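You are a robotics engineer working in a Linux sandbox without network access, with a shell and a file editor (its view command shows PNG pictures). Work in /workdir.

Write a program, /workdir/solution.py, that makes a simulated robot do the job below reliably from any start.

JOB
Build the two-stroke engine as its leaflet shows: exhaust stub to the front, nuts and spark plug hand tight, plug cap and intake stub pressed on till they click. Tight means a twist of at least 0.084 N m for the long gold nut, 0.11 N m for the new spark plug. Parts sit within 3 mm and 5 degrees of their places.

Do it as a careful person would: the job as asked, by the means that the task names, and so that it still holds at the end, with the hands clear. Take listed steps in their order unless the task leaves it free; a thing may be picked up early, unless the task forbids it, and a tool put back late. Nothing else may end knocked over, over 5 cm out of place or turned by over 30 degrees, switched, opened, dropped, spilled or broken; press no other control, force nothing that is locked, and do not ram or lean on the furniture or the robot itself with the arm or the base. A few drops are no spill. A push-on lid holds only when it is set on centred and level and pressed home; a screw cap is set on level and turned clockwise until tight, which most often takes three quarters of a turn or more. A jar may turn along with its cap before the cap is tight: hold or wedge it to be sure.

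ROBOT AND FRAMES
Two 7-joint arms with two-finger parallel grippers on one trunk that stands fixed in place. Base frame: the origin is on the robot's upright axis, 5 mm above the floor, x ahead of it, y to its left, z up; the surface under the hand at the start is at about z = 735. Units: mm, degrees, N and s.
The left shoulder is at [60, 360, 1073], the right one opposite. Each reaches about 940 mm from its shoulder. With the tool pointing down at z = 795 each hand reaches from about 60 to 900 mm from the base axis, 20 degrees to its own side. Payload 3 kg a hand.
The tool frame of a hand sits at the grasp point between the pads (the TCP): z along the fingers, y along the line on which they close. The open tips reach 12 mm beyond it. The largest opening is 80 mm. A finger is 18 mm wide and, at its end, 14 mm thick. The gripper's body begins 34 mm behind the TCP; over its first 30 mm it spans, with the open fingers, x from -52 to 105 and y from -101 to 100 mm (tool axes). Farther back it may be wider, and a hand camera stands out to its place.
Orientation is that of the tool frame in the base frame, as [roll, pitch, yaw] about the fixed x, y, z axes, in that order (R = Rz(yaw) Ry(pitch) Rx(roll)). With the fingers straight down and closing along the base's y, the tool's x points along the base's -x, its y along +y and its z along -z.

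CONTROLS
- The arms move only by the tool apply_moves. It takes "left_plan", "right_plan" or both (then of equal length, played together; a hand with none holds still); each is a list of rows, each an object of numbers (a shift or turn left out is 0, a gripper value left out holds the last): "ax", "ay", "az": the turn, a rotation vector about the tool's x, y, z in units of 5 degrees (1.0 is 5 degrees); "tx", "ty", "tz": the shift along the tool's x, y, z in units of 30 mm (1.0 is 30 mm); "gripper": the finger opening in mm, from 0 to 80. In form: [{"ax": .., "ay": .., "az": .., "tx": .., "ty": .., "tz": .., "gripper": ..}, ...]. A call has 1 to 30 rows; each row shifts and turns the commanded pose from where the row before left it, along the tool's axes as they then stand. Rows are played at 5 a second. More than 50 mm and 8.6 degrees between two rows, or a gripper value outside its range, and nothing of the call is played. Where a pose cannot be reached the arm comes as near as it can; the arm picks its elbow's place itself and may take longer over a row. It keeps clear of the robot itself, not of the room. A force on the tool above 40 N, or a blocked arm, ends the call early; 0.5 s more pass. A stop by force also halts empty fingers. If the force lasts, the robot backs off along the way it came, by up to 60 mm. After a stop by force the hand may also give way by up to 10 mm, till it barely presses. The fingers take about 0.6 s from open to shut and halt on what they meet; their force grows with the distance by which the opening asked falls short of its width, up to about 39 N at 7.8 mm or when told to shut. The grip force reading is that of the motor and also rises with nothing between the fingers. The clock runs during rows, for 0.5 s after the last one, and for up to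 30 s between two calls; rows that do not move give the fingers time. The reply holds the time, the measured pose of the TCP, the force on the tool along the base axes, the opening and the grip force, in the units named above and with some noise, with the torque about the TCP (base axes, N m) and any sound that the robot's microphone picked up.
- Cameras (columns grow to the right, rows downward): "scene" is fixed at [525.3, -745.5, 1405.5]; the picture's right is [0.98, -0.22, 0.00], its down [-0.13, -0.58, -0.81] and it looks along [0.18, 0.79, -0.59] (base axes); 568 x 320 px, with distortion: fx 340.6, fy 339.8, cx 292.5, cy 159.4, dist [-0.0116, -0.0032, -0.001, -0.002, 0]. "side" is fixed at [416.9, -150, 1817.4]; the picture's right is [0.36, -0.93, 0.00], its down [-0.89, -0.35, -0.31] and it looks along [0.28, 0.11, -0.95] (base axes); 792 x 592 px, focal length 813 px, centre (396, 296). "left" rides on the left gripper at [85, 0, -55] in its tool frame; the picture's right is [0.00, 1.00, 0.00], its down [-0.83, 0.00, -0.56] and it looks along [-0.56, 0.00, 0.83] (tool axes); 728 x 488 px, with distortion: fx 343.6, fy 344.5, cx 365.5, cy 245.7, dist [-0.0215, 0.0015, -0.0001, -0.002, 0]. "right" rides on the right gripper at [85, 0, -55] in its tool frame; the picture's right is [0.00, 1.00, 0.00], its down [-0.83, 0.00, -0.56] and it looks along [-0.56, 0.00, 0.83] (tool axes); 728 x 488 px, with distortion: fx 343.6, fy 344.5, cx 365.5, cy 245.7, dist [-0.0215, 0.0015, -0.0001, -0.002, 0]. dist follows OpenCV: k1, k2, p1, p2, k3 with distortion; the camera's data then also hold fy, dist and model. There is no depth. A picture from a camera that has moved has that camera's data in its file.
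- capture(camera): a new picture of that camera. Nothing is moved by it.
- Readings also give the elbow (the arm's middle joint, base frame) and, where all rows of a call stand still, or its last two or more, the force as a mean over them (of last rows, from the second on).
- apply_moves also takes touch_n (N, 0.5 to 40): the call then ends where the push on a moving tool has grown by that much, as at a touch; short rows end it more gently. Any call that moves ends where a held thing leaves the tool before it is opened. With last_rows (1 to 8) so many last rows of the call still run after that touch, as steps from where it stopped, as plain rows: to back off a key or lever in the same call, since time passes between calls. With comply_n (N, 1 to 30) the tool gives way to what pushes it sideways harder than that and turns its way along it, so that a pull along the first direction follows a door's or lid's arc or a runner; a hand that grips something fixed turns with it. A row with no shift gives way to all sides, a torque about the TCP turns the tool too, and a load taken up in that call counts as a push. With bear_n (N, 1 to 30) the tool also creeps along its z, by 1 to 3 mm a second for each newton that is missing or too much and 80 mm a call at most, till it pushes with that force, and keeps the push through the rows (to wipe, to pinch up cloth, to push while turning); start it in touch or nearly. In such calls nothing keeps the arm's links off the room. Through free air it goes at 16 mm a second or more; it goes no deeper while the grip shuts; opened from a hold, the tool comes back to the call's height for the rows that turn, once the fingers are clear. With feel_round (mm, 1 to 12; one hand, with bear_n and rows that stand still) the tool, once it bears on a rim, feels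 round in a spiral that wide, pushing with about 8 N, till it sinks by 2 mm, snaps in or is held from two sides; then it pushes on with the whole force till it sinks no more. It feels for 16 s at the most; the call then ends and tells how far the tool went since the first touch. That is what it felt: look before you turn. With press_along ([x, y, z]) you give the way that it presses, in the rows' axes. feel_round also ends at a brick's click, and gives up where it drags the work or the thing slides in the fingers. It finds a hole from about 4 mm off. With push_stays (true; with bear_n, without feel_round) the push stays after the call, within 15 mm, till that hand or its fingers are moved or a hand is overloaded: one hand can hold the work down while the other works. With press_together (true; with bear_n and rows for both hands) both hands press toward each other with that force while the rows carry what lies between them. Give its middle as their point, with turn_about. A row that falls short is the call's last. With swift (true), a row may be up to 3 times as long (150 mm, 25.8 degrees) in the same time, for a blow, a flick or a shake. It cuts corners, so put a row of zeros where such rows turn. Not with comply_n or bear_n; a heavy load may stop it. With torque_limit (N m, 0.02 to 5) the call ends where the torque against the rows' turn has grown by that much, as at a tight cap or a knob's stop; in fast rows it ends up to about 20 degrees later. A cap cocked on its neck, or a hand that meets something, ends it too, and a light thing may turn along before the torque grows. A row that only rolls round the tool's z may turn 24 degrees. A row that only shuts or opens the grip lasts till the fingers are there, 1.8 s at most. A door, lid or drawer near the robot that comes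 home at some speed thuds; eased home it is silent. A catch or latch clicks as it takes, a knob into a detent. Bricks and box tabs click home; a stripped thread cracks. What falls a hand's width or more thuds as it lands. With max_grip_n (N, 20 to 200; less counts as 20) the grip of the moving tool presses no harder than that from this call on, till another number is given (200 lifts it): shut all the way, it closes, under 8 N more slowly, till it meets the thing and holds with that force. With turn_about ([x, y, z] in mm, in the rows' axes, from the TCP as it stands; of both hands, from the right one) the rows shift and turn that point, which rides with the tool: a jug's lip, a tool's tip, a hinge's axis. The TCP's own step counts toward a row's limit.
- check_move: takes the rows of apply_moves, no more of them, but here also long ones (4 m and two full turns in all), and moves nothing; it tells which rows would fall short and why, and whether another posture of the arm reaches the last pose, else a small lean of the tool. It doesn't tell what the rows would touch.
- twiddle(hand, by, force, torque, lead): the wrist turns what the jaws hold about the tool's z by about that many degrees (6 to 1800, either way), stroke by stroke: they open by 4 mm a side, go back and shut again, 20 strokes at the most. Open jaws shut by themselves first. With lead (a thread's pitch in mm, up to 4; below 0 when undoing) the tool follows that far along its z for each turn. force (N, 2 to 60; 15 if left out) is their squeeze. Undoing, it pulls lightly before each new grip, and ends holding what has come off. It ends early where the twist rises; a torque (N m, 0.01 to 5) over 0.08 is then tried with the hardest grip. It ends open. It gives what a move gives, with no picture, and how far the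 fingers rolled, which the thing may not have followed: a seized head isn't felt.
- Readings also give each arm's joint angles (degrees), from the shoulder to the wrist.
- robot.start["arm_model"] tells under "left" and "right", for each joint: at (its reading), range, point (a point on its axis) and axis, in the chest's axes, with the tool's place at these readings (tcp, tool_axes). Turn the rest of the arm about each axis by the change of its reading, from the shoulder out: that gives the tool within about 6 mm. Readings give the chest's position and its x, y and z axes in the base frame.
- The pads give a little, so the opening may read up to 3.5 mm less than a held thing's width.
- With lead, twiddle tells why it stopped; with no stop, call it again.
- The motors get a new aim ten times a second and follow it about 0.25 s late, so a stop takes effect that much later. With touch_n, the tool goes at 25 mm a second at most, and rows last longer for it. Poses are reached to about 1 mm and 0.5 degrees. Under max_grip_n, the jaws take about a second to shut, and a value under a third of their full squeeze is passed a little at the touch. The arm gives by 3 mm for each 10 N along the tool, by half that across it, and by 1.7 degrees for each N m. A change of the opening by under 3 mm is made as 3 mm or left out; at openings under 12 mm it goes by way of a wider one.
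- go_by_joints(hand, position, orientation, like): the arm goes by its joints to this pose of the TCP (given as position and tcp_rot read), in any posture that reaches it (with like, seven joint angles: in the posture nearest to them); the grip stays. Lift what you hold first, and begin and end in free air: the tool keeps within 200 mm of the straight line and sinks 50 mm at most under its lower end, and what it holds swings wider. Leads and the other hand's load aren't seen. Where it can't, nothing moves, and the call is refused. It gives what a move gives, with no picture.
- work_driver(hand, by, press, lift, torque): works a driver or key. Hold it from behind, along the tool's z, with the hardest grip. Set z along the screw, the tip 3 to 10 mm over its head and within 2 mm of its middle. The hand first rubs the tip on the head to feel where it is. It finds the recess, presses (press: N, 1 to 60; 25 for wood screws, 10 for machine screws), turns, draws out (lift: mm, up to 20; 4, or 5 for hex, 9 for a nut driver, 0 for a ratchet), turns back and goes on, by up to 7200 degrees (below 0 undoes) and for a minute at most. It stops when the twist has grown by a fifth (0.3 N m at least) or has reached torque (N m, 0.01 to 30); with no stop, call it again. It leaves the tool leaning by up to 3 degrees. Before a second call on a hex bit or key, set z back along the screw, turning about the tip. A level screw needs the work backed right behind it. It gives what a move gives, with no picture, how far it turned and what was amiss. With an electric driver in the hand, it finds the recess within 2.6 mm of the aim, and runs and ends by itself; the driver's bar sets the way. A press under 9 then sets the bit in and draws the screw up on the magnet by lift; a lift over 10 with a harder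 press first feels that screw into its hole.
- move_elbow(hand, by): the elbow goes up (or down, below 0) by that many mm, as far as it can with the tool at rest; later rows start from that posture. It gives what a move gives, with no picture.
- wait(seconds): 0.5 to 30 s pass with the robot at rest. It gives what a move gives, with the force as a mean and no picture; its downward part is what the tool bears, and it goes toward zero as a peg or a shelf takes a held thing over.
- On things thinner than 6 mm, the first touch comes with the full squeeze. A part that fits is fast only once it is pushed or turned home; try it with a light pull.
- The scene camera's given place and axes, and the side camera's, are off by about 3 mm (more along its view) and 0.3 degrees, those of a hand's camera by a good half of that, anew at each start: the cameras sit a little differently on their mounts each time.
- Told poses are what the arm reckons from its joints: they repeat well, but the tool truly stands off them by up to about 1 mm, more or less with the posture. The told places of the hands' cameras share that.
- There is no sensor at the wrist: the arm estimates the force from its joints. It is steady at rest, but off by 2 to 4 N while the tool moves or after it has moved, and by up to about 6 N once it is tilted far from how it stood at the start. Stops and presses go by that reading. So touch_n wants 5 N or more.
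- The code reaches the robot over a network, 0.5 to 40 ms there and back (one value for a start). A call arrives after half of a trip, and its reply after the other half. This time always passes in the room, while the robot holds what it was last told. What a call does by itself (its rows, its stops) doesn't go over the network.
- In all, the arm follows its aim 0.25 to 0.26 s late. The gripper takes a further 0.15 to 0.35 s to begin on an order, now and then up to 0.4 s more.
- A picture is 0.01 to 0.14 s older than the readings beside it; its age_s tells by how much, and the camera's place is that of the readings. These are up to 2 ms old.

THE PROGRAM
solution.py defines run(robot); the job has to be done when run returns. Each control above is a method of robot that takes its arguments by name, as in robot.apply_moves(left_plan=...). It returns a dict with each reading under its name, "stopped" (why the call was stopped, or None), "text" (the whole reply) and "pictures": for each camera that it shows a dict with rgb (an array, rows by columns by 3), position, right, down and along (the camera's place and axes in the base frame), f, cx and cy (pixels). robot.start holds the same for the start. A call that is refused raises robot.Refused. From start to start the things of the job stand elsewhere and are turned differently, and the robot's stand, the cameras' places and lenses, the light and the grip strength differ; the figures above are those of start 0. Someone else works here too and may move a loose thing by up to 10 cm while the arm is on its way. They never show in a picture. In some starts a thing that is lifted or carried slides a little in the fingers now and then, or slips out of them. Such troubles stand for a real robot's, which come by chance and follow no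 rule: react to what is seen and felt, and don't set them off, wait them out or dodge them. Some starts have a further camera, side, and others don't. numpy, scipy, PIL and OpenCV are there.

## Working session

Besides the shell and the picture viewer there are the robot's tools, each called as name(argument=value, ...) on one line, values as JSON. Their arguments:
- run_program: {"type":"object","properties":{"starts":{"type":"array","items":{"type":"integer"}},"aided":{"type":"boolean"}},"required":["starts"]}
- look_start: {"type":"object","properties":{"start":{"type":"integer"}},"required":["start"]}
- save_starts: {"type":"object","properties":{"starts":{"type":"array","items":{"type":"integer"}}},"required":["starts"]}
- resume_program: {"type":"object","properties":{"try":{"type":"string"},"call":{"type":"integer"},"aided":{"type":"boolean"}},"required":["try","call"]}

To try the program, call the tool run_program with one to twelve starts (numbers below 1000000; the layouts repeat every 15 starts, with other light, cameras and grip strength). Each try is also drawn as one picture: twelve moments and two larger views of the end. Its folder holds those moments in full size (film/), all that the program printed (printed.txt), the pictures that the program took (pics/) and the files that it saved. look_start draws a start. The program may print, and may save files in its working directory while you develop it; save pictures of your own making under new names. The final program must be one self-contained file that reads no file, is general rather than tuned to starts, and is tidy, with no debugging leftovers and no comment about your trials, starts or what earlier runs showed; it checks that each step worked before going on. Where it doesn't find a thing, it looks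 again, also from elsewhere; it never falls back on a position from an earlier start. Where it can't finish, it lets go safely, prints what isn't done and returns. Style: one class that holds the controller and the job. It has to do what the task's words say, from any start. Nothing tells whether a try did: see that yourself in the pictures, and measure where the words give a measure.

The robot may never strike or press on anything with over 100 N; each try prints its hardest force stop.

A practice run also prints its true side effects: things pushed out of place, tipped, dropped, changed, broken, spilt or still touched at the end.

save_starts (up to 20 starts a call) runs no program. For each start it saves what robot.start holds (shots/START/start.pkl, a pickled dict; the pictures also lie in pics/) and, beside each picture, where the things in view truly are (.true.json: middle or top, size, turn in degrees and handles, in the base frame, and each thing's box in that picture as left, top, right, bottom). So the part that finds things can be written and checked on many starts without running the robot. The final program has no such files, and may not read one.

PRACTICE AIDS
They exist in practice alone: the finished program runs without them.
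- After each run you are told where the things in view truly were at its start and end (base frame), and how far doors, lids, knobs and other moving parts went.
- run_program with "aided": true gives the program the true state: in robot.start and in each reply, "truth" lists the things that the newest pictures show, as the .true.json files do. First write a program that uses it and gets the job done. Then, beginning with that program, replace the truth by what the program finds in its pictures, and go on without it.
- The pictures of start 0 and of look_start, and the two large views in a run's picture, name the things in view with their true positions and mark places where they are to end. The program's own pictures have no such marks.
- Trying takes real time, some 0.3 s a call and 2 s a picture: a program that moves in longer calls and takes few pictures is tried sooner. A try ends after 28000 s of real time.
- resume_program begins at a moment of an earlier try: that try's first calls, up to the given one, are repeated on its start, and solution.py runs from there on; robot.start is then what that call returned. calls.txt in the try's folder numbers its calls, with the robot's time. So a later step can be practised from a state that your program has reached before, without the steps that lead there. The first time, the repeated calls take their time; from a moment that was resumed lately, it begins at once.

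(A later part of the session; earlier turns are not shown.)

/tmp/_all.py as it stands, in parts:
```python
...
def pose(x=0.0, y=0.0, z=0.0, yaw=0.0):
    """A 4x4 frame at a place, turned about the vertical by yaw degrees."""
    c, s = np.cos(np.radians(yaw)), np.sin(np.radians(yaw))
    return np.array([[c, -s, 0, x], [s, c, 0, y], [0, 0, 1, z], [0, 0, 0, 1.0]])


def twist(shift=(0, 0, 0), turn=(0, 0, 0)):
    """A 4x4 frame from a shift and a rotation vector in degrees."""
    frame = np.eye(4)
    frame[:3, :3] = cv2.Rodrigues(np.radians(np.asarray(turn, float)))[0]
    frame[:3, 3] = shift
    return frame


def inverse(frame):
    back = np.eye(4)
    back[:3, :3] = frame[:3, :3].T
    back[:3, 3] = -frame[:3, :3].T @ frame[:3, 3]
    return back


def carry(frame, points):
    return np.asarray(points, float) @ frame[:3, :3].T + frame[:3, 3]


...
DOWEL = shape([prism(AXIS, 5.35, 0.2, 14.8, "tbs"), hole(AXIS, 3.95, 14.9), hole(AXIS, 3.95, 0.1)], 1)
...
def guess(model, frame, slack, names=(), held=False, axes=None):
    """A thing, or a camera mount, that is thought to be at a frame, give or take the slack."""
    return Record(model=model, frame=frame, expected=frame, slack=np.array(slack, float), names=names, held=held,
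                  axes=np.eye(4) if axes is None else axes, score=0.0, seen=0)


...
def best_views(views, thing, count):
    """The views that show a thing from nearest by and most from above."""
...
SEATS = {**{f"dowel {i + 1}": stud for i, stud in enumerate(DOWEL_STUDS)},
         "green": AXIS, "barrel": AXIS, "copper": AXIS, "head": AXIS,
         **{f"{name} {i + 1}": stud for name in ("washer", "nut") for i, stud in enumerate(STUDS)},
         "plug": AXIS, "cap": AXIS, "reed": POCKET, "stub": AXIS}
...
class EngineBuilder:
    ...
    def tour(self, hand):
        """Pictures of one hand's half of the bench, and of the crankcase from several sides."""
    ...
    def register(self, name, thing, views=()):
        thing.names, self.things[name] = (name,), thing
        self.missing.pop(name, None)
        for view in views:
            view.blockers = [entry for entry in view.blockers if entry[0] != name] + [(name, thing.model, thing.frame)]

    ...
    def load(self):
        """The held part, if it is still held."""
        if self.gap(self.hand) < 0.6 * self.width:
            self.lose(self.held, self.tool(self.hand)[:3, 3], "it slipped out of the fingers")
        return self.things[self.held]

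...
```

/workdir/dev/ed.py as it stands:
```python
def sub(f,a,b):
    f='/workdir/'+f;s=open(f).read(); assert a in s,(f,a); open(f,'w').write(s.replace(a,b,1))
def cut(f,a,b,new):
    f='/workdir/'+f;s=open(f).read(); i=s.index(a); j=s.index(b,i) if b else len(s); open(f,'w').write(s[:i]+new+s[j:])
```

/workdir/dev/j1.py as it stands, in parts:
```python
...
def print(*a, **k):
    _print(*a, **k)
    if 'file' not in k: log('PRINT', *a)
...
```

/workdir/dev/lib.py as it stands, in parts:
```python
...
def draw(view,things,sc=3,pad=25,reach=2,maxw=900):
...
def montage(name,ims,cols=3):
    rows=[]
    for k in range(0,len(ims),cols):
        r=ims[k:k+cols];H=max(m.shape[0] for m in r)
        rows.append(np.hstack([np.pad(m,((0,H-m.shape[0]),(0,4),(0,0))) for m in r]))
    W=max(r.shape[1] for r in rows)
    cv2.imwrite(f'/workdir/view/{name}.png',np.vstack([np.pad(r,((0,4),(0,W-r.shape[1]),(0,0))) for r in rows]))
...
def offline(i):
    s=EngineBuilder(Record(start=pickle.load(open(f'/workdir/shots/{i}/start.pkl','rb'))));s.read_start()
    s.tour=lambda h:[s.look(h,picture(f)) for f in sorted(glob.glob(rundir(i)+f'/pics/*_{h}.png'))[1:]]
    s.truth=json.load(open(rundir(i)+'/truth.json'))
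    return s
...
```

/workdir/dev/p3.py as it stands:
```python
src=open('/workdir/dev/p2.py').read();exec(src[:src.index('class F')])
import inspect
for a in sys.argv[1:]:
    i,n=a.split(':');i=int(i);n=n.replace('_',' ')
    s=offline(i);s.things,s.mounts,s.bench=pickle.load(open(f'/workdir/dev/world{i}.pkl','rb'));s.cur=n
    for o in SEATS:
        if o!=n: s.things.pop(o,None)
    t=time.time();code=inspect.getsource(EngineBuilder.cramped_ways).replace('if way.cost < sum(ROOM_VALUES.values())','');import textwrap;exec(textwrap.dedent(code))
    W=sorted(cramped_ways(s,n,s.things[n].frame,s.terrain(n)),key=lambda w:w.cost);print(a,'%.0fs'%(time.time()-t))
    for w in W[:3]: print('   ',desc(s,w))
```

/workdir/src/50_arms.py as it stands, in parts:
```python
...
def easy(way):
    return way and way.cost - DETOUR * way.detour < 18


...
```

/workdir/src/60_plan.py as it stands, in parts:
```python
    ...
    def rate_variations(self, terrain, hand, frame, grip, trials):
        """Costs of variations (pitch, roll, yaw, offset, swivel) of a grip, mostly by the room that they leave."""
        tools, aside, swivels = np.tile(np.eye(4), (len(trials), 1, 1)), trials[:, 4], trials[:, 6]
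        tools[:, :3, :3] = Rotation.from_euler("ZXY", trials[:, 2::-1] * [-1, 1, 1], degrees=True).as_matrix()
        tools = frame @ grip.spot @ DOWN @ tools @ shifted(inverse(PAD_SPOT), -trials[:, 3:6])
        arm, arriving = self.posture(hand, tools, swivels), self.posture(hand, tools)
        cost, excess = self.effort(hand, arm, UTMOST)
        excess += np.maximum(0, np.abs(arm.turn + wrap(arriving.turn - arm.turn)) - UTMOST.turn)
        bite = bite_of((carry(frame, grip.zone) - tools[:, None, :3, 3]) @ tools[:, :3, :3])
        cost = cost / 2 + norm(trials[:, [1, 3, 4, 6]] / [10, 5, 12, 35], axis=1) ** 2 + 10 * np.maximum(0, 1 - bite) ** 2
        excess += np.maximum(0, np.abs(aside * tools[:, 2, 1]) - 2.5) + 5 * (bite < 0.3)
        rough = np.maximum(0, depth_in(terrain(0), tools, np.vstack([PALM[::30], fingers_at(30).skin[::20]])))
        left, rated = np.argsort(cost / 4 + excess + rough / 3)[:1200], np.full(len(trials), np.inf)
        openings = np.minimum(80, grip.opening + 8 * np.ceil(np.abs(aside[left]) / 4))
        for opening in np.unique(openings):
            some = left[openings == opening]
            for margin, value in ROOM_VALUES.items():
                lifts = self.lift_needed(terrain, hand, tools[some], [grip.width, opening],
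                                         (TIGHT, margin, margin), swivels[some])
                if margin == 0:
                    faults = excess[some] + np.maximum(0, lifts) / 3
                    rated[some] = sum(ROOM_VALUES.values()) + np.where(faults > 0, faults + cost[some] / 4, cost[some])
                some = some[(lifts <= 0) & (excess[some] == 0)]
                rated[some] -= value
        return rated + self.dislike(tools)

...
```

```bash
cd /workdir; python3 - <<'E'
import sys,glob;sys.path.insert(0,'dev')
from ed import *
sub('src/60_plan.py','[10, 5, 12, 35]','[10, 5, 9, 35]')
sub('src/50_arms.py','way.detour < 18','way.detour < 15')
sub('dev/p3.py',"    for o in SEATS:\n","    if n not in s.things: s.register(n,guess(DOWEL,pose(568,37,s.bench+5.3,113)@twist(turn=(90,0,0))@pose(z=-7.5),[1]*6))\n    print([(o,carry(inverse(t.frame),carry(s.things[n].frame,[(0,0,0),(0,0,15)])).round().tolist()) for o,t in s.things.items() if norm(t.frame[:3,3]-s.things[n].frame[:3,3])<180])\n    for o in SEATS:\n")
E
export OMP_NUM_THREADS=1; python3 dev/p3.py 14:dowel_2; grep -h "dowel" runs/017_start14/log.txt | head -8 | cut -c1-200; cd dev; grep capture ../runs/016_start14/calls.txt | awk '{printf $1" "}'; python3 - <<'E'
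exec(open('/workdir/dev/lib.py').read())
s=offline(14);s.things,s.mounts,s.bench=pickle.load(open(f'/workdir/dev/world14.pkl','rb'))
V=s.tour('left')+s.tour('right');t=guess(DOWEL,pose(568,37,s.bench+5.3,113)@twist(turn=(90,0,0))@pose(z=-7.5),[1]*6)
montage('a',[draw(v,[t],3,60) for v in best_views(V,t,3)])
E
```

```text
[('crankcase', [[125.0, -77.0, 3.0], [121.0, -63.0, 4.0]]), ('washer 1', [[-63.0, -94.0, -20.0], [-69.0, -81.0, -19.0]]), ('washer 2', [[-112.0, -94.0, -20.0], [-119.0, -80.0, -19.0]]), ('nut 1', [[-63.0, -42.0, -11.0], [-69.0, -28.0, -10.0]]), ('nut 2', [[-114.0, -39.0, -11.0], [-120.0, -25.0, -10.0]]), ('nut 3', [[-165.0, -33.0, -11.0], [-170.0, -19.0, -10.0]]), ('reed', [[76.0, 76.0, 3.0], [68.0, 88.0, 4.0]]), ('dowel 1', [[30.0, 133.0, 3.0], [44.0, 139.0, 4.0]]), ('dowel 2', [[0.0, 0.0, 0.0], [0.0, 0.0, 15.0]])]
14:dowel_2 17s
    L c12 tilt3 m[4, 13] turn105 swivel2 q5=1 bend25 span520 w10.5 open23 roll0 bite0.8
    R c13 tilt3 m[4, 13] turn-31 swivel-25 q5=43 bend36 span563 w10.5 open23 roll-0 bite0.8
    R c13 tilt3 m[5, 13] turn-72 swivel12 q5=25 bend30 span556 w10.5 open26 roll-0 bite0.7
CHECKPOINT dowel 1 call 42 clock 116.0
PLAN dowel 1 left c3 det0 tilt 0 grip 0 yaw 120 turn 29 span 582 open 20 0s
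3 5 7 9 11 13 15 18 20 22 24 26 28 30 32 34 36 38 42 44 46 50 54 63 69 
```

View /workdir/view/a.png

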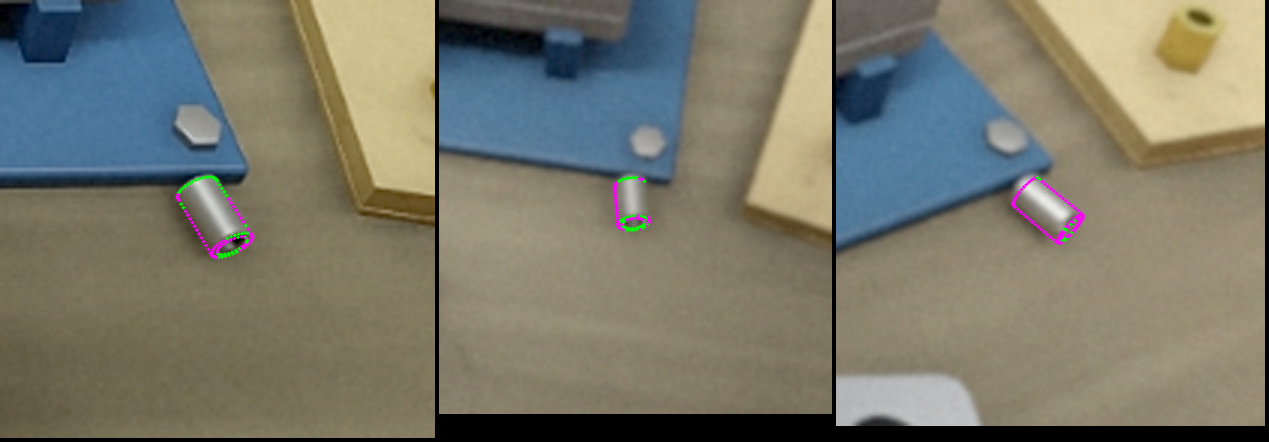

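```bash
cd /workdir && ls -la . src dev && wc -l src/*.py dev/*.py && cat dev/mk.sh dev/opt.py dev/j1.py
```

```text
.:
total 136
drwxr-xr-x 11 agent agent  4096 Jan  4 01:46 .
drwxr-xr-x 22 root  root   4096 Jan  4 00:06 ..
drwxr-xr-x  2 agent agent  4096 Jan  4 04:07 __pycache__
drwxr-xr-x  2 agent agent  4096 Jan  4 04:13 dev
drwxr-xr-x  4 agent agent  4096 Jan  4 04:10 old
drwxr-xr-x  2 agent agent  4096 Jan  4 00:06 pics
drwxr-xr-x 48 agent agent  4096 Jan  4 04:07 runs
drwxr-xr-x 45 agent agent  4096 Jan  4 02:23 shots
-rw-r--r--  1 agent agent 86817 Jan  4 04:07 solution.py
drwxr-xr-x  2 agent agent  4096 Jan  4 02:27 src
drwxr-xr-x  3 agent agent  4096 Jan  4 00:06 start0
drwxr-xr-x  2 agent agent  4096 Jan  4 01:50 view

dev:
total 21912
drwxr-xr-x  2 agent agent    4096 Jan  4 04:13 .
drwxr-xr-x 11 agent agent    4096 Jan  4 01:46 ..
-rw-r--r--  1 agent agent    1103 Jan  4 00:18 cam.py
-rw-r--r--  1 agent agent     717 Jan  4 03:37 crop.py
-rw-r--r--  1 agent agent    2005 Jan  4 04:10 devmix.py
-rw-r--r--  1 agent agent     688 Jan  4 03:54 e1.py
-rw-r--r--  1 agent agent    1974 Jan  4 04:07 e2.py
-rw-r--r--  1 agent agent     251 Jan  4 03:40 ed.py
-rw-r--r--  1 agent agent    3851 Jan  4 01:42 engines.pkl
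-rw-r--r--  1 agent agent     780 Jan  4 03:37 holds.py
-rw-r--r--  1 agent agent    2959 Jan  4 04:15 j1.py
-rwxr-xr-x  1 agent agent     402 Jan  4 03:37 lg.sh
-rw-r--r--  1 agent agent    4191 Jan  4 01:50 lib.py
-rw-r--r--  1 agent agent    1500 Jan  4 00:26 m1.py
-rw-r--r--  1 agent agent    4702 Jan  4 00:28 m2.py
-rw-r--r--  1 agent agent    2199 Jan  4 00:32 m3.py
-rwxr-xr-x  1 agent agent     153 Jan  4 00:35 mk.sh
-rw-r--r--  1 agent agent     884 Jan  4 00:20 mont.py
-rw-r--r--  1 agent agent      63 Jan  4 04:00 opt.py
-rw-r--r--  1 agent agent    1755 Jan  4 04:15 p2.py
-rw-r--r--  1 agent agent     951 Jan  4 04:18 p3.py
-rw-r--r--  1 agent agent     341 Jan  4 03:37 pm.py
-rw-r--r--  1 agent agent    1747 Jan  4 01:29 r.py
-rw-r--r--  1 agent agent     599 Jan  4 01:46 s1.py
-rw-r--r--  1 agent agent     667 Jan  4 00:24 summ.py
-rw-r--r--  1 agent agent 1483158 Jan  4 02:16 world0.pkl
-rw-r--r--  1 agent agent 1483158 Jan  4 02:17 world1.pkl
-rw-r--r--  1 agent agent 1483158 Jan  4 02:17 world10.pkl
-rw-r--r--  1 agent agent 1483158 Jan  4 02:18 world11.pkl
-rw-r--r--  1 agent agent 1483158 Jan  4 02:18 world12.pkl
-rw-r--r--  1 agent agent 1483158 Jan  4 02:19 world13.pkl
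-rw-r--r--  1 agent agent 1483301 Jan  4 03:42 world14.pkl
-rw-r--r--  1 agent agent 1483158 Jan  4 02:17 world2.pkl
-rw-r--r--  1 agent agent 1483158 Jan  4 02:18 world3.pkl
-rw-r--r--  1 agent agent 1483158 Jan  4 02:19 world4.pkl
-rw-r--r--  1 agent agent 1483158 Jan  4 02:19 world5.pkl
-rw-r--r--  1 agent agent 1483158 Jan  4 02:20 world6.pkl
-rw-r--r--  1 agent agent 1483158 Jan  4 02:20 world7.pkl
-rw-r--r--  1 agent agent 1483158 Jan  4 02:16 world8.pkl
-rw-r--r--  1 agent agent 1483158 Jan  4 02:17 world9.pkl
-rw-r--r--  1 agent agent    4327 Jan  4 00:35 x1.py
-rw-r--r--  1 agent agent    5875 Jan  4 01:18 x2.py
-rw-r--r--  1 agent agent    2510 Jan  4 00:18 xbase.py
-rw-r--r--  1 agent agent     935 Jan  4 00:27 z.py

src:
total 116
drwxr-xr-x  2 agent agent  4096 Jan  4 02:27 .
drwxr-xr-x 11 agent agent  4096 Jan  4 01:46 ..
-rw-r--r--  1 agent agent   968 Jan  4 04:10 00_head.py
-rw-r--r--  1 agent agent 10638 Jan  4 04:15 10_geometry.py
-rw-r--r--  1 agent agent  5990 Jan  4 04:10 20_parts.py
-rw-r--r--  1 agent agent 13867 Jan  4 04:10 30_vision.py
-rw-r--r--  1 agent agent  7579 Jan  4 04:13 40_kinds.py
-rw-r--r--  1 agent agent 13716 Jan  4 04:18 50_arms.py
-rw-r--r--  1 agent agent 10174 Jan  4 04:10 55_survey.py
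-rw-r--r--  1 agent agent 10749 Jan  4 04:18 60_plan.py
-rw-r--r--  1 agent agent  9934 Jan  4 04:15 70_handle.py
-rw-r--r--  1 agent agent  5879 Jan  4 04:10 80_job.py
    25 src/00_head.py
   262 src/10_geometry.py
    96 src/20_parts.py
   256 src/30_vision.py
   119 src/40_kinds.py
   250 src/50_arms.py
   169 src/55_survey.py
   155 src/60_plan.py
   187 src/70_handle.py
   126 src/80_job.py
    24 dev/cam.py
    12 dev/crop.py
    27 dev/devmix.py
    14 dev/e1.py
    28 dev/e2.py
     4 dev/ed.py
    12 dev/holds.py
    53 dev/j1.py
    73 dev/lib.py
    21 dev/m1.py
    58 dev/m2.py
    29 dev/m3.py
    17 dev/mont.py
     1 dev/opt.py
    28 dev/p2.py
    12 dev/p3.py
     6 dev/pm.py
    29 dev/r.py
    14 dev/s1.py
    11 dev/summ.py
    63 dev/x1.py
    81 dev/x2.py
    48 dev/xbase.py
     9 dev/z.py
  2319 total
#!/bin/bash
# mk.sh [dev files]: builds solution.py
cd /workdir; cat src/*.py "$@" > solution.py; python3 -m py_compile solution.py && wc -l solution.py
RESUME=None;UPTO=None;ONLY=["dowel 1","dowel 2","reed","stub"]

def wrapm(name, after):
    old = getattr(EngineBuilder, name)
    def new(s, *a, **k):
        t0 = time.process_time(); r = old(s, *a, **k); s.dt = time.process_time() - t0
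        after(s, r, *a, **k); return r
    setattr(Dev, name, new)
def rel(s, f): return fs(inverse(s.things['crankcase'].frame) @ f)
def ttilt(f): return f'{np.degrees(np.arccos(min(1,-f[2,2]))):.0f}'
def real_wrist(s, w):
    return f"turn err {SIDE[w.hand] * (s.reading[w.hand + '_joint angles'][6] + 45) - s.posture(w.hand, s.tool(w.hand), w.swivel).turn:.1f}"
def dway(s, r, n):
    f = r.like @ r.tool; a = s.posture(r.hand, f, r.swivel)
    return f'{r.hand} c{r.cost:.0f} det{r.detour} tilt {ttilt(f)} grip {ttilt(r.grip.frame)} w{r.grip.width} yaw {yaw_of(f):.0f} turn {a.turn:.0f} span {a.span:.0f} open {r.grip.opening:.0f}' + f' CRAMPED swivel {r.swivel:.0f}' * bool(r.cramped)
wrapm('next_way', lambda s, r, n, *a, **k: log('PLAN', n, r and dway(s, r, n), f'{s.dt:.0f}s'))
wrapm('approach', lambda s, r, n, w: log(' at', show(s.things[n]), real_wrist(s, w) if w.cost > 8 else ''))
wrapm('check_hold', lambda s, r: log(f' hold #{s.ncall}', fs(DOWN @ s.load().frame), f'{s.load().score:.2f}/{s.load().seen}', 'firm' if s.load().slack[0] < .05 else 'LOOSE', s.gap(s.hand)))
wrapm('line_up', lambda s, r, *a: log(' line_up', r and (rel(s, r.frame), f'drop {r.drop:.1f}')))
wrapm('lower', lambda s, r, f, hs: log(f' lower {r:.1f}', fs(inverse(f) @ s.tool(s.hand) @ s.load().frame)))
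wrapm('on_guide', lambda s, r, n, v, *a, **k: log(f' guide #{s.ncall} h {r.height:.1f}', rel(s, r.frame), *([colour_of(v[0], r, kind_of(n).face), s.colours.get(n)] if kind_of(n).face else []), f'{r.score:.2f}/{r.seen}'))
wrapm('spot', lambda s, r, n, *a, **k: (not r or s.ncall > 60) and log(f' spot #{s.ncall}', n, r and show(s.things[n])))
wrapm('survey', lambda s, r: s.save('survey'))
_print = print
def print(*a, **k):
    _print(*a, **k)
    if 'file' not in k: log('PRINT', *a)
def _install(s, n):
    s.save(n); log(time.ctime())
    return EngineBuilder.install(s, n)
Dev.install = _install
def _lose(s, n, *a):
    log(f' LOSE #{s.ncall}', n, a[0], s.tr(kind_of(n).label.split()[-1])); EngineBuilder.lose(s, n, *a)
Dev.lose = _lose
def _search(s, n):
    s.nsearch = getattr(s, 'nsearch', 0)
    if s.nsearch >= 2: raise RuntimeError('search failed twice')
    s.save('search')
    try: EngineBuilder.search(s, n)
    except Setback: s.nsearch += 1; raise
    finally: log(' TRUE', s.tr(kind_of(n).label.split()[-1]))
Dev.search = _search
def run(robot):
    s = Dev(robot)
    try:
        if RESUME:
            s.restore(RESUME)
            for n in list(SEATS)[len(s.fitted):UPTO]: s.install(n)
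        else:
            s.read_start(); s.survey(); s.clear_the_engine()
            for n in ONLY or list(SEATS)[:UPTO]: s.install(n)
    except Exception as e: log(traceback.format_exc()); print('FAILED', repr(e))
    for h in HANDS: s.park(h)
    print('fitted', len(s.fitted))
```

```bash
cd /workdir && cat src/00_head.py src/10_geometry.py src/20_parts.py
```

```text
"""Builds the two-stroke engine from its leaflet with two arms and their hand cameras."""

import re
from contextlib import suppress
from functools import lru_cache
from itertools import product
from types import SimpleNamespace as Record

import cv2
import numpy as np
from numpy.linalg import norm
from scipy.ndimage import maximum_filter1d
from scipy.spatial import KDTree
from scipy.spatial.transform import Rotation

EDGE_FLOOR = 2.5        # weakest edge that counts, in grey levels a pixel
PIXEL_NOISE = 0.5
FOUND = 0.55            # the share of its edges that has to show for a thing to count as found
PRESENT = 0.45          # the share that will do where the thing is known to have been
LIKELY = 0.35           # the share that makes a place worth a closer look
SNUG, HAND_TIGHT = 0.14, 0.2    # twists in N m; the job asks for 0.084 on the nuts and 0.11 on the plug
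CLICKS = {"click", "snap"}
HANDS = ("left", "right")
SIDE = {"left": 1.0, "right": -1.0}

# ---------------------------------------------------------------- geometry

UP = np.array([0.0, 0.0, 1.0])
AXIS = (0.0, 0.0)


def pose(x=0.0, y=0.0, z=0.0, yaw=0.0):
    """A 4x4 frame at a place, turned about the vertical by yaw degrees."""
    c, s = np.cos(np.radians(yaw)), np.sin(np.radians(yaw))
    return np.array([[c, -s, 0, x], [s, c, 0, y], [0, 0, 1, z], [0, 0, 0, 1.0]])


def twist(shift=(0, 0, 0), turn=(0, 0, 0)):
    """A 4x4 frame from a shift and a rotation vector in degrees."""
    frame = np.eye(4)
    frame[:3, :3] = cv2.Rodrigues(np.radians(np.asarray(turn, float)))[0]
    frame[:3, 3] = shift
    return frame


def inverse(frame):
    back = np.eye(4)
    back[:3, :3] = frame[:3, :3].T
    back[:3, 3] = -frame[:3, :3].T @ frame[:3, 3]
    return back


def carry(frame, points):
    return np.asarray(points, float) @ frame[:3, :3].T + frame[:3, 3]


def shifted(frames, shifts):
    change = np.zeros(np.shape(shifts)[:-1] + (4, 4))
    change[..., :3, 3] = shifts
    return frames + change


def raised(frames, heights):
    return shifted(frames, np.multiply.outer(heights, UP))


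def turns(period):
    """The frames that turn about the vertical in steps of period degrees."""
    return np.array([pose(yaw=yaw) for yaw in range(0, 360, period)])


def rotvec(frame):
    return Rotation.from_matrix(frame[:3, :3]).as_rotvec(degrees=True)


def yaw_of(frame):
    return np.degrees(np.arctan2(frame[1, 0], frame[0, 0]))


def tilt_of(frame):
    return np.degrees(np.arccos(np.clip(frame[2, 2], -1, 1)))


def wrap(angle, period=360.0):
    return (angle + period / 2) % period - period / 2


def unit(vectors):
    return vectors / np.maximum(norm(vectors, axis=-1, keepdims=True), 1e-9)


def dot(these, those):
    return (these * those).sum(-1)


def angle_between(these, those):
    return np.degrees(np.arccos(np.clip(dot(these, those), -1, 1)))


def between(start, end, share):
    """The frame that lies a share of the way from start to end."""
    frame = start @ twist(turn=rotvec(inverse(start) @ end) * share)
    frame[:3, 3] = start[:3, 3] + (end[:3, 3] - start[:3, 3]) * share
    return frame


# ------------------------------------------------------------------ shapes
# A shape is a set of upright convex prisms (a core polygon grown by a radius)
# and of the edges that a camera can see on them.


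def rect(half_x, half_y, x=0.0, y=0.0):
    return [(x + half_x, y - half_y), (x + half_x, y + half_y),
            (x - half_x, y + half_y), (x - half_x, y - half_y)]


def hexagon(flats):
    angles = np.radians(30 + 60 * np.arange(6))
    return flats / np.sqrt(3) * np.c_[np.cos(angles), np.sin(angles)]


def prism(core, radius, low, high, edges="ts", solid=True):
    """edges names what shows: t(op outline), b(ottom outline), s(ides)."""
    return Record(core=np.array(core, float).reshape(-1, 2), radius=radius,
                  low=low, high=high, edges=edges, solid=solid)


def hole(core, radius, height):
    return prism(core, radius, height, height, "t", solid=False)


def spread(length, step, least=1):
    count = max(least, int(length / step + 0.613))
    return (np.arange(count) + 0.5) / count


def corner_arcs(core):
    """For each corner of a core, the range of directions that it faces."""
    if len(core) == 1:
        return [(0.0, 2 * np.pi)]
    sides = np.roll(core, -1, 0) - core
    facing = np.arctan2(-sides[:, 0], sides[:, 1])
    return [(facing[i - 1], (facing[i] - facing[i - 1]) % (2 * np.pi)) for i in range(len(core))]


def outline(part, step):
    """Points round a prism, with their outward normals."""
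    points, angles = [], []
    for i, (first, sweep) in enumerate(corner_arcs(part.core)):
        corner, following = part.core[i], part.core[(i + 1) % len(part.core)]
        if part.radius > 0:
            shares = spread(part.radius * sweep, step, int(sweep * 2.6))
            points.append(np.tile(corner, (len(shares), 1)))
            angles.append(first + sweep * shares)
        if len(part.core) > 1:
            shares = spread(norm(following - corner), step)
            points.append(corner + shares[:, None] * (following - corner))
            angles.append(np.full(len(shares), first + sweep))
    angles = np.concatenate(angles)
    normals = np.c_[np.cos(angles), np.sin(angles)]
    return np.vstack(points) + part.radius * normals, normals


def faces(part):
    """The planes (normal, offset) that bound a prism, its round sides cut into facets."""
    angles = np.concatenate([first + sweep * np.linspace(0, 1, 2 + int(sweep * 2 * (part.radius > 0)))[1:]
                             for first, sweep in corner_arcs(part.core)])
    normals = np.c_[np.cos(angles), np.sin(angles)]
    offsets = (normals @ part.core.T).max(1) + 0.97 * part.radius
    return np.vstack([np.c_[normals, np.zeros(len(normals)), offsets],
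                      [0, 0, 1, part.high], [0, 0, -1, -part.low]])


def skin(parts, spacing):
    """Points all over the faces of prisms."""
    points = []
    for part in parts:
        rim = np.vstack([outline(part, spacing)[0]] + [part.core] * (part.radius == 0))
        grid = rim.min(0) + list(product(*(size * spread(size, spacing) for size in np.ptp(rim, axis=0))))
        sides = faces(part)[:-2]
        inside = grid[(grid @ sides[:, :2].T < sides[:, 3]).all(1)]
        layers = [(rim, z) for z in np.linspace(part.low, part.high, 2 + int((part.high - part.low) / spacing))]
        layers += [(inside, part.low), (inside, part.high)]
        points += [np.c_[layer, np.full(len(layer), z)] for layer, z in layers]
    return np.vstack(points)


def shape(parts, step):
    """Gathers the level edges of prisms, their bounding planes and points on their skin."""
    solids = [faces(part) for part in parts if part.solid]
    points, tangents = [np.zeros((0, 3))], [np.zeros((0, 3))]
    for part in parts:
        rim, normals = outline(part, step)
        for height in [part.high] * ("t" in part.edges) + [part.low] * ("b" in part.edges):
            edge, shown = np.c_[rim, np.full(len(rim), height)], np.ones(len(rim), bool)
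            for planes in solids * part.solid:
                outside = edge @ planes[:, :3].T - planes[:, 3]
                shown &= (outside[:, :-2].max(1) > -0.05) | (outside[:, -2:].max(1) > 0.01)
            points.append(edge[shown])
            tangents.append(np.c_[-normals[:, 1], normals[:, 0], np.zeros(len(rim))][shown])
    skins = [skin([part], 10) for part in parts if part.solid]
    whole = np.vstack(skins)
    middle = (whole.min(0) + whole.max(0)) / 2
    return Record(parts=parts, step=step, points=np.vstack(points), tangents=np.vstack(tangents), solids=solids,
                  skins=skins, skin=whole, middle=middle, radius=norm(whole - middle, axis=1).max())


def with_rings(model, frame, *radii):
    """A shape with further edges: circles round the z axis of a frame."""
    for radius in radii:
        rim, normals = outline(hole(AXIS, radius, 0), model.step / 2)
        model.points = np.vstack([model.points, rim @ frame[:3, :2].T + frame[:3, 3]])
        model.tangents = np.vstack([model.tangents, (normals[:, ::-1] * [-1, 1]) @ frame[:3, :2].T])
    return model


def edges_from(model, eye):
    """A shape's edge points and tangents, with the upright outlines seen from an eye."""
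    points, tangents = [model.points], [model.tangents]
    for part in model.parts:
        if "s" not in part.edges:
            continue
        heights = part.low + (part.high - part.low) * spread(part.high - part.low, model.step)
        for corner, (first, sweep) in zip(part.core, corner_arcs(part.core)):
            feet = [corner]
            if part.radius > 0:
                to_eye = eye[:2] - corner
                aside = np.arccos(min(1.0, part.radius / max(norm(to_eye), 1e-6)))
                angles = np.arctan2(to_eye[1], to_eye[0]) + np.array([aside, -aside])
                feet = [corner + part.radius * np.array([np.cos(a), np.sin(a)])
                        for a in angles if aside > 0 and (a - first) % (2 * np.pi) <= sweep]
            for foot in feet:
                points.append(np.c_[np.tile(foot, (len(heights), 1)), heights])
                tangents.append(np.tile(UP, (len(heights), 1)))
    return np.vstack(points), np.vstack(tangents)


def hidden_by(solids, points, eye, grow=-0.12):
    """Which points have one of the solids between them and the eye."""
    hidden = np.zeros(len(points), bool)
    for planes in solids:
        room = planes[:, 3] + grow - points @ planes[:, :3].T
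        rate = (eye - points) @ planes[:, :3].T
        rate[np.abs(rate) < 1e-9] = 1e-9
        enter = np.where(rate < 0, room / rate, 0).max(1)
        leave = np.where(rate > 0, room / rate, 1).min(1)
        hidden |= np.maximum(enter, 0) < np.minimum(leave, 1)
    return hidden


# ----------------------------------------------------------------- terrain
# Maps of how high things stand, a cell to the millimetre, with everything grown sideways by a margin.

MAP_CORNER, MAP_SIZE = np.array([150.0, -950.0]), (1050, 1900)
TIGHT, CLOSE, NEAR, WIDE, FAR = 1, 2, 6, 13, 60
ROOM_VALUES = {0: 30, CLOSE: 5, 4: 4, NEAR: 3, 9: 2, WIDE: 1}   # what each further margin is worth in a cramped place
LEAST, ROOMY, AMPLE = (TIGHT, CLOSE, NEAR), (NEAR, NEAR, WIDE), (WIDE, WIDE, FAR)   # for the fingers, palm and arm


def terrain_of(things, bench):
    """A function that gives the map of things on the bench for a margin."""
    blocks = [carry(thing.frame, points) for thing in things for points in thing.model.skins]
    heights = np.full(MAP_SIZE, bench, np.float32)
    for block in sorted(blocks, key=lambda points: points[:, 2].max()):
        cells = np.round(block[:, :2] - MAP_CORNER).astype(np.int32)
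        cv2.fillConvexPoly(heights, cv2.convexHull(cells[:, ::-1].copy()), float(block[:, 2].max()))

    @lru_cache(maxsize=None)
    def grown(margin):
        square = round(0.42 * margin)
        return cv2.dilate(cv2.dilate(heights, np.ones((2 * square + 1,) * 2)),
                          cv2.getStructuringElement(cv2.MORPH_CROSS, (3, 3)), iterations=margin - square)

    return grown


def height_at(heights, points):
    rows, columns = (np.clip(points[..., i] - MAP_CORNER[i] + 0.5, 0, MAP_SIZE[i] - 1).astype(int) for i in (0, 1))
    return heights[rows, columns]


def depth_in(heights, frames, points):
    """For each frame, how far its points would have to rise to be over a map; below 0 where they are."""
    placed = np.swapaxes(frames[..., :3, :3] @ points.T + frames[..., :3, 3:], -1, -2)
    return (height_at(heights, placed) - placed[..., 2]).max(-1)


# ------------------------------------------------------------------- parts
# Sizes in mm. Each part's origin is the middle of its foot. The crankcase's origin is on the bench
# under the piston, with x toward the intake and y to the back; fitted parts share those axes.

DECK, INTAKE, STUD_TOP = 92.0, 70.0, 197.0
STUDS = [(-28.0, 28.0), (28.0, -28.0), (28.0, 28.0), (-28.0, -28.0)]
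PLAIN_STUDS, DOWEL_STUDS = STUDS[:2], STUDS[2:]
POCKET = (82.0, 0.0)
PEGS = (-75, -25, 25, 75)

CRANKCASE = shape(
    [prism(rect(109.7, 61, 25.05), 0, 0, 7.8, "t"),
     prism(rect(31.35, 31.45), 9.6, DECK - 6, DECK, "t"),
     prism(rect(41, 39), 0, 8, DECK - 6, ""),
     prism(rect(18, 47), 0, 31, 68, ""),
     prism(rect(8, 60), 0, 42, 58, ""),
     prism(rect(36.05, 26.1, 74.05), 0, 26, INTAKE, "t"),
     prism(rect(5, 30, 86), 0, 8, 26, ""),
     prism(AXIS, 19.7, DECK + 12, DECK + 47, "s"),
     hole(AXIS, 19.55, DECK),
     hole(rect(13.8, 11.8, *POCKET), 0, INTAKE)]
    + [hole(stud, 6.1, DECK) for stud in DOWEL_STUDS]
    + [prism(stud, 3.15, DECK, STUD_TOP - 18, "s") for stud in STUDS]
    + [prism(stud, 3.45, STUD_TOP - 18, STUD_TOP - 1.5, "s") for stud in STUDS]
    + [prism((x, y), 5.5, 7.8, 12, "") for x in (-74, 124) for y in (-51, 51)], 3)

BOARD = shape([prism(rect(104.8, 119.8), 0, 0, 14, "t"),
               prism(rect(26, 22, -68, 85.2), 0, 14, 29.7, "t"), hole(rect(14.3, 12, -68, 85.2), 0, 29.7)]
              + [prism((x, y), 3, 14, top, "") for x in PEGS for y, top in ((-92, 19), (-40, 28))], 4)
RACK = shape([prism(rect(50, 100), 0, 0, 5.6, "t")] + [prism(rect(2.5, 100, x), 0, 6, 15.6, "") for x in (-25, 25)]
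             + [hole((0, y), 20.85, 17.6) for y in (-55, 55)], 4)
LEAFLET = shape([hole(rect(210, 155, 0, 155), 0, 0)]
                + [prism(rect(210, 5, 0, y), 0, -3, 0, "") for y in range(5, 310, 10)], 6)
TOWER = shape([prism(rect(45, 45), 0, DECK, STUD_TOP + 8), prism(AXIS, 11, DECK, 254)], 20)    # the built engine
BEHIND_CRANKCASE = shape([prism(rect(330, 90, 0, 340), 0, 0, 280, "")], 20)     # kept clear till the leaflet is found


def gasket_shape(dowel_hole):
    return shape([prism(AXIS, 32, 0, 2, "t"), hole(AXIS, 20.85, 2)]
                 + [prism(stud, 10.5, 0, 2, "t") for stud in STUDS]
                 + [hole(stud, 4.3, 2) for stud in PLAIN_STUDS]
                 + [hole(stud, dowel_hole, 2) for stud in DOWEL_STUDS], 2)


BASE_GASKET, HEAD_GASKET = gasket_shape(6.1), gasket_shape(4.3)
DOWEL = shape([prism(AXIS, 5.35, 0.2, 14.8, "tbs"), hole(AXIS, 3.95, 14.9), hole(AXIS, 3.95, 0.1)], 1)
BARREL = shape([prism(rect(28, 28), 16.5, 0, 61.2, "t"), prism(AXIS, 27.8, 61.2, 62, "t"), hole(AXIS, 20.4, 62),
                prism(rect(15, 8, 0, -53), 0, 11, 41, "")]
               + [prism(stud, 9.3, 61.2, 62, "t") for stud in STUDS]
               + [prism(0.75 * np.array(stud), 7, 61.2, 62, "") for stud in STUDS]
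               + [hole(stud, 4.27, 62) for stud in PLAIN_STUDS]
               + [hole(stud, 6.07, 62) for stud in DOWEL_STUDS], 2)
BARREL = with_rings(BARREL, twist((0, -61.5, 26), (90, 0, 0)), 16.6, 9)
HEAD = shape([prism(rect(31.4, 30.4), 12.5, 0, 9.5, "t"), prism(AXIS, 13.5, 9, 25.7, "t"), hole(AXIS, 7.45, 25.5)]
             + [prism(stud, 8.8, 9, 26.1, "t") for stud in STUDS] + [hole(stud, 4.27, 26.1) for stud in STUDS]
             + [prism(rect(1.45, 37.9, x), 0, 9, 25.6, "t") for x in (-15.5, 15.5)]
             + [prism(rect(1.45, 28, x), 0, 9, 25.6, "t") for x in (-42.45, 42.45)]
             + [prism(rect(1.2, 14, 0, y), 0, 9, 24.6, "t") for y in (-27, 27)], 2)
WASHER = shape([prism(AXIS, 8.4, 0.55, 2.45, "tb"), hole(AXIS, 4.2, 2.45), hole(AXIS, 4.2, 0.55)], 1)
NUT = shape([prism(hexagon(13), 0, 0, 18, "tbs"), hole(AXIS, 3.83, 18), hole(AXIS, 3.83, 0)], 1)
PLUG = shape([prism(AXIS, 6.8, 0, 8, "s"), prism(AXIS, 11.9, 8, 10, "b"), prism(AXIS, 10, 10, 14.7, ""),
              prism(hexagon(20.8), 0, 14.7, 26.5, "ts"), prism(AXIS, 5.6, 26.5, 55, "s"),
              prism(AXIS, 2.95, 55, 65, "s")], 1)
CAP = shape([prism(AXIS, 10.3, 0, 42.5, "bs"), prism(AXIS, 8.6, 42.5, 45.5, "t")], 1.5)
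REED = shape([prism(rect(14.8, 11.8), 6.2, 24.7, 33, "tb"), hole(AXIS, 9, 33),
              prism(rect(13, 8.5), 0, 11, 24.7, ""), prism(rect(13, 1.4), 0, 0, 11, "")], 1.5)
STUB = shape([prism(AXIS, 8.4, 0, 6, ""), prism(AXIS, 16.85, 6, 9, "tb"),
              prism(AXIS, 13.1, 9, 37, "ts"), hole(AXIS, 9.2, 37)], 1.5)

DOWN = np.diag([-1.0, 1.0, -1.0, 1.0])
PAD, TIP, PAD_HALF = 5.0, 12.2, 8.8     # from the TCP to the pads' best spot and to their ends; half their width
PAD_SPOT = twist((0, 0, PAD))

# Points that lie so deep under the hand's and the arm's surface that no stud can pass between them unnoticed.
PALM_DEPTH, ARM_DEPTH = 3, 7
PALM = skin([prism(rect(18, 100), 0, -100, -37), prism([(10, 0), (0, 75), (-10, 0), (0, -75)], 18, -100, -78),
             prism(rect(14, 13, -35), 0, -77, -45), prism(rect(14, 11, 90), 0, -79, -48),
             prism(rect(28, 4, 47), 0, -97, -63)], 9)
FLANGES = {hand: skin([prism([(22, 0), (5, 72), (-5, 72), (-22, 0)] * np.array(side), 20, -147, -110)], 14)
           for hand, side in SIDE.items()}
WRIST = skin([prism(AXIS, 38, -76, 100), prism([(0, -17), (0, 17), (-108, 25), (-108, 20)], 20, -44, 44)], 14)
FOREARM = skin([prism([(0, 0), (-110, 0)], 46, 30, 100), prism([(0, 0), (-110, 0)], 39, 100, 124),
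                prism([(-90, 0), (-150, 0)], 47, -15, 100), prism([(-190, 0), (-330, 0)], 48, -48, 75)], 14)


@lru_cache(maxsize=None)
def fingers_at(gap):
    """The fingers in the tool's frame at an opening."""
    parts = [prism(rect(wide, (far - near) / 2, 0, side * (gap + near + far) / 2), 0, low, high)
             for wide, near, far, low, high in ((PAD_HALF, 0, 13.5, -5.2, TIP), (10, 8, 20, -16, -5.2),
                                                (10.5, 11, 27, -34, -16)) for side in (1, -1)]
    fingers = shape(parts, 20)
    fingers.skin = np.vstack([skin(parts[:2], 4), skin(parts[2:], 7)])
    return fingers
```

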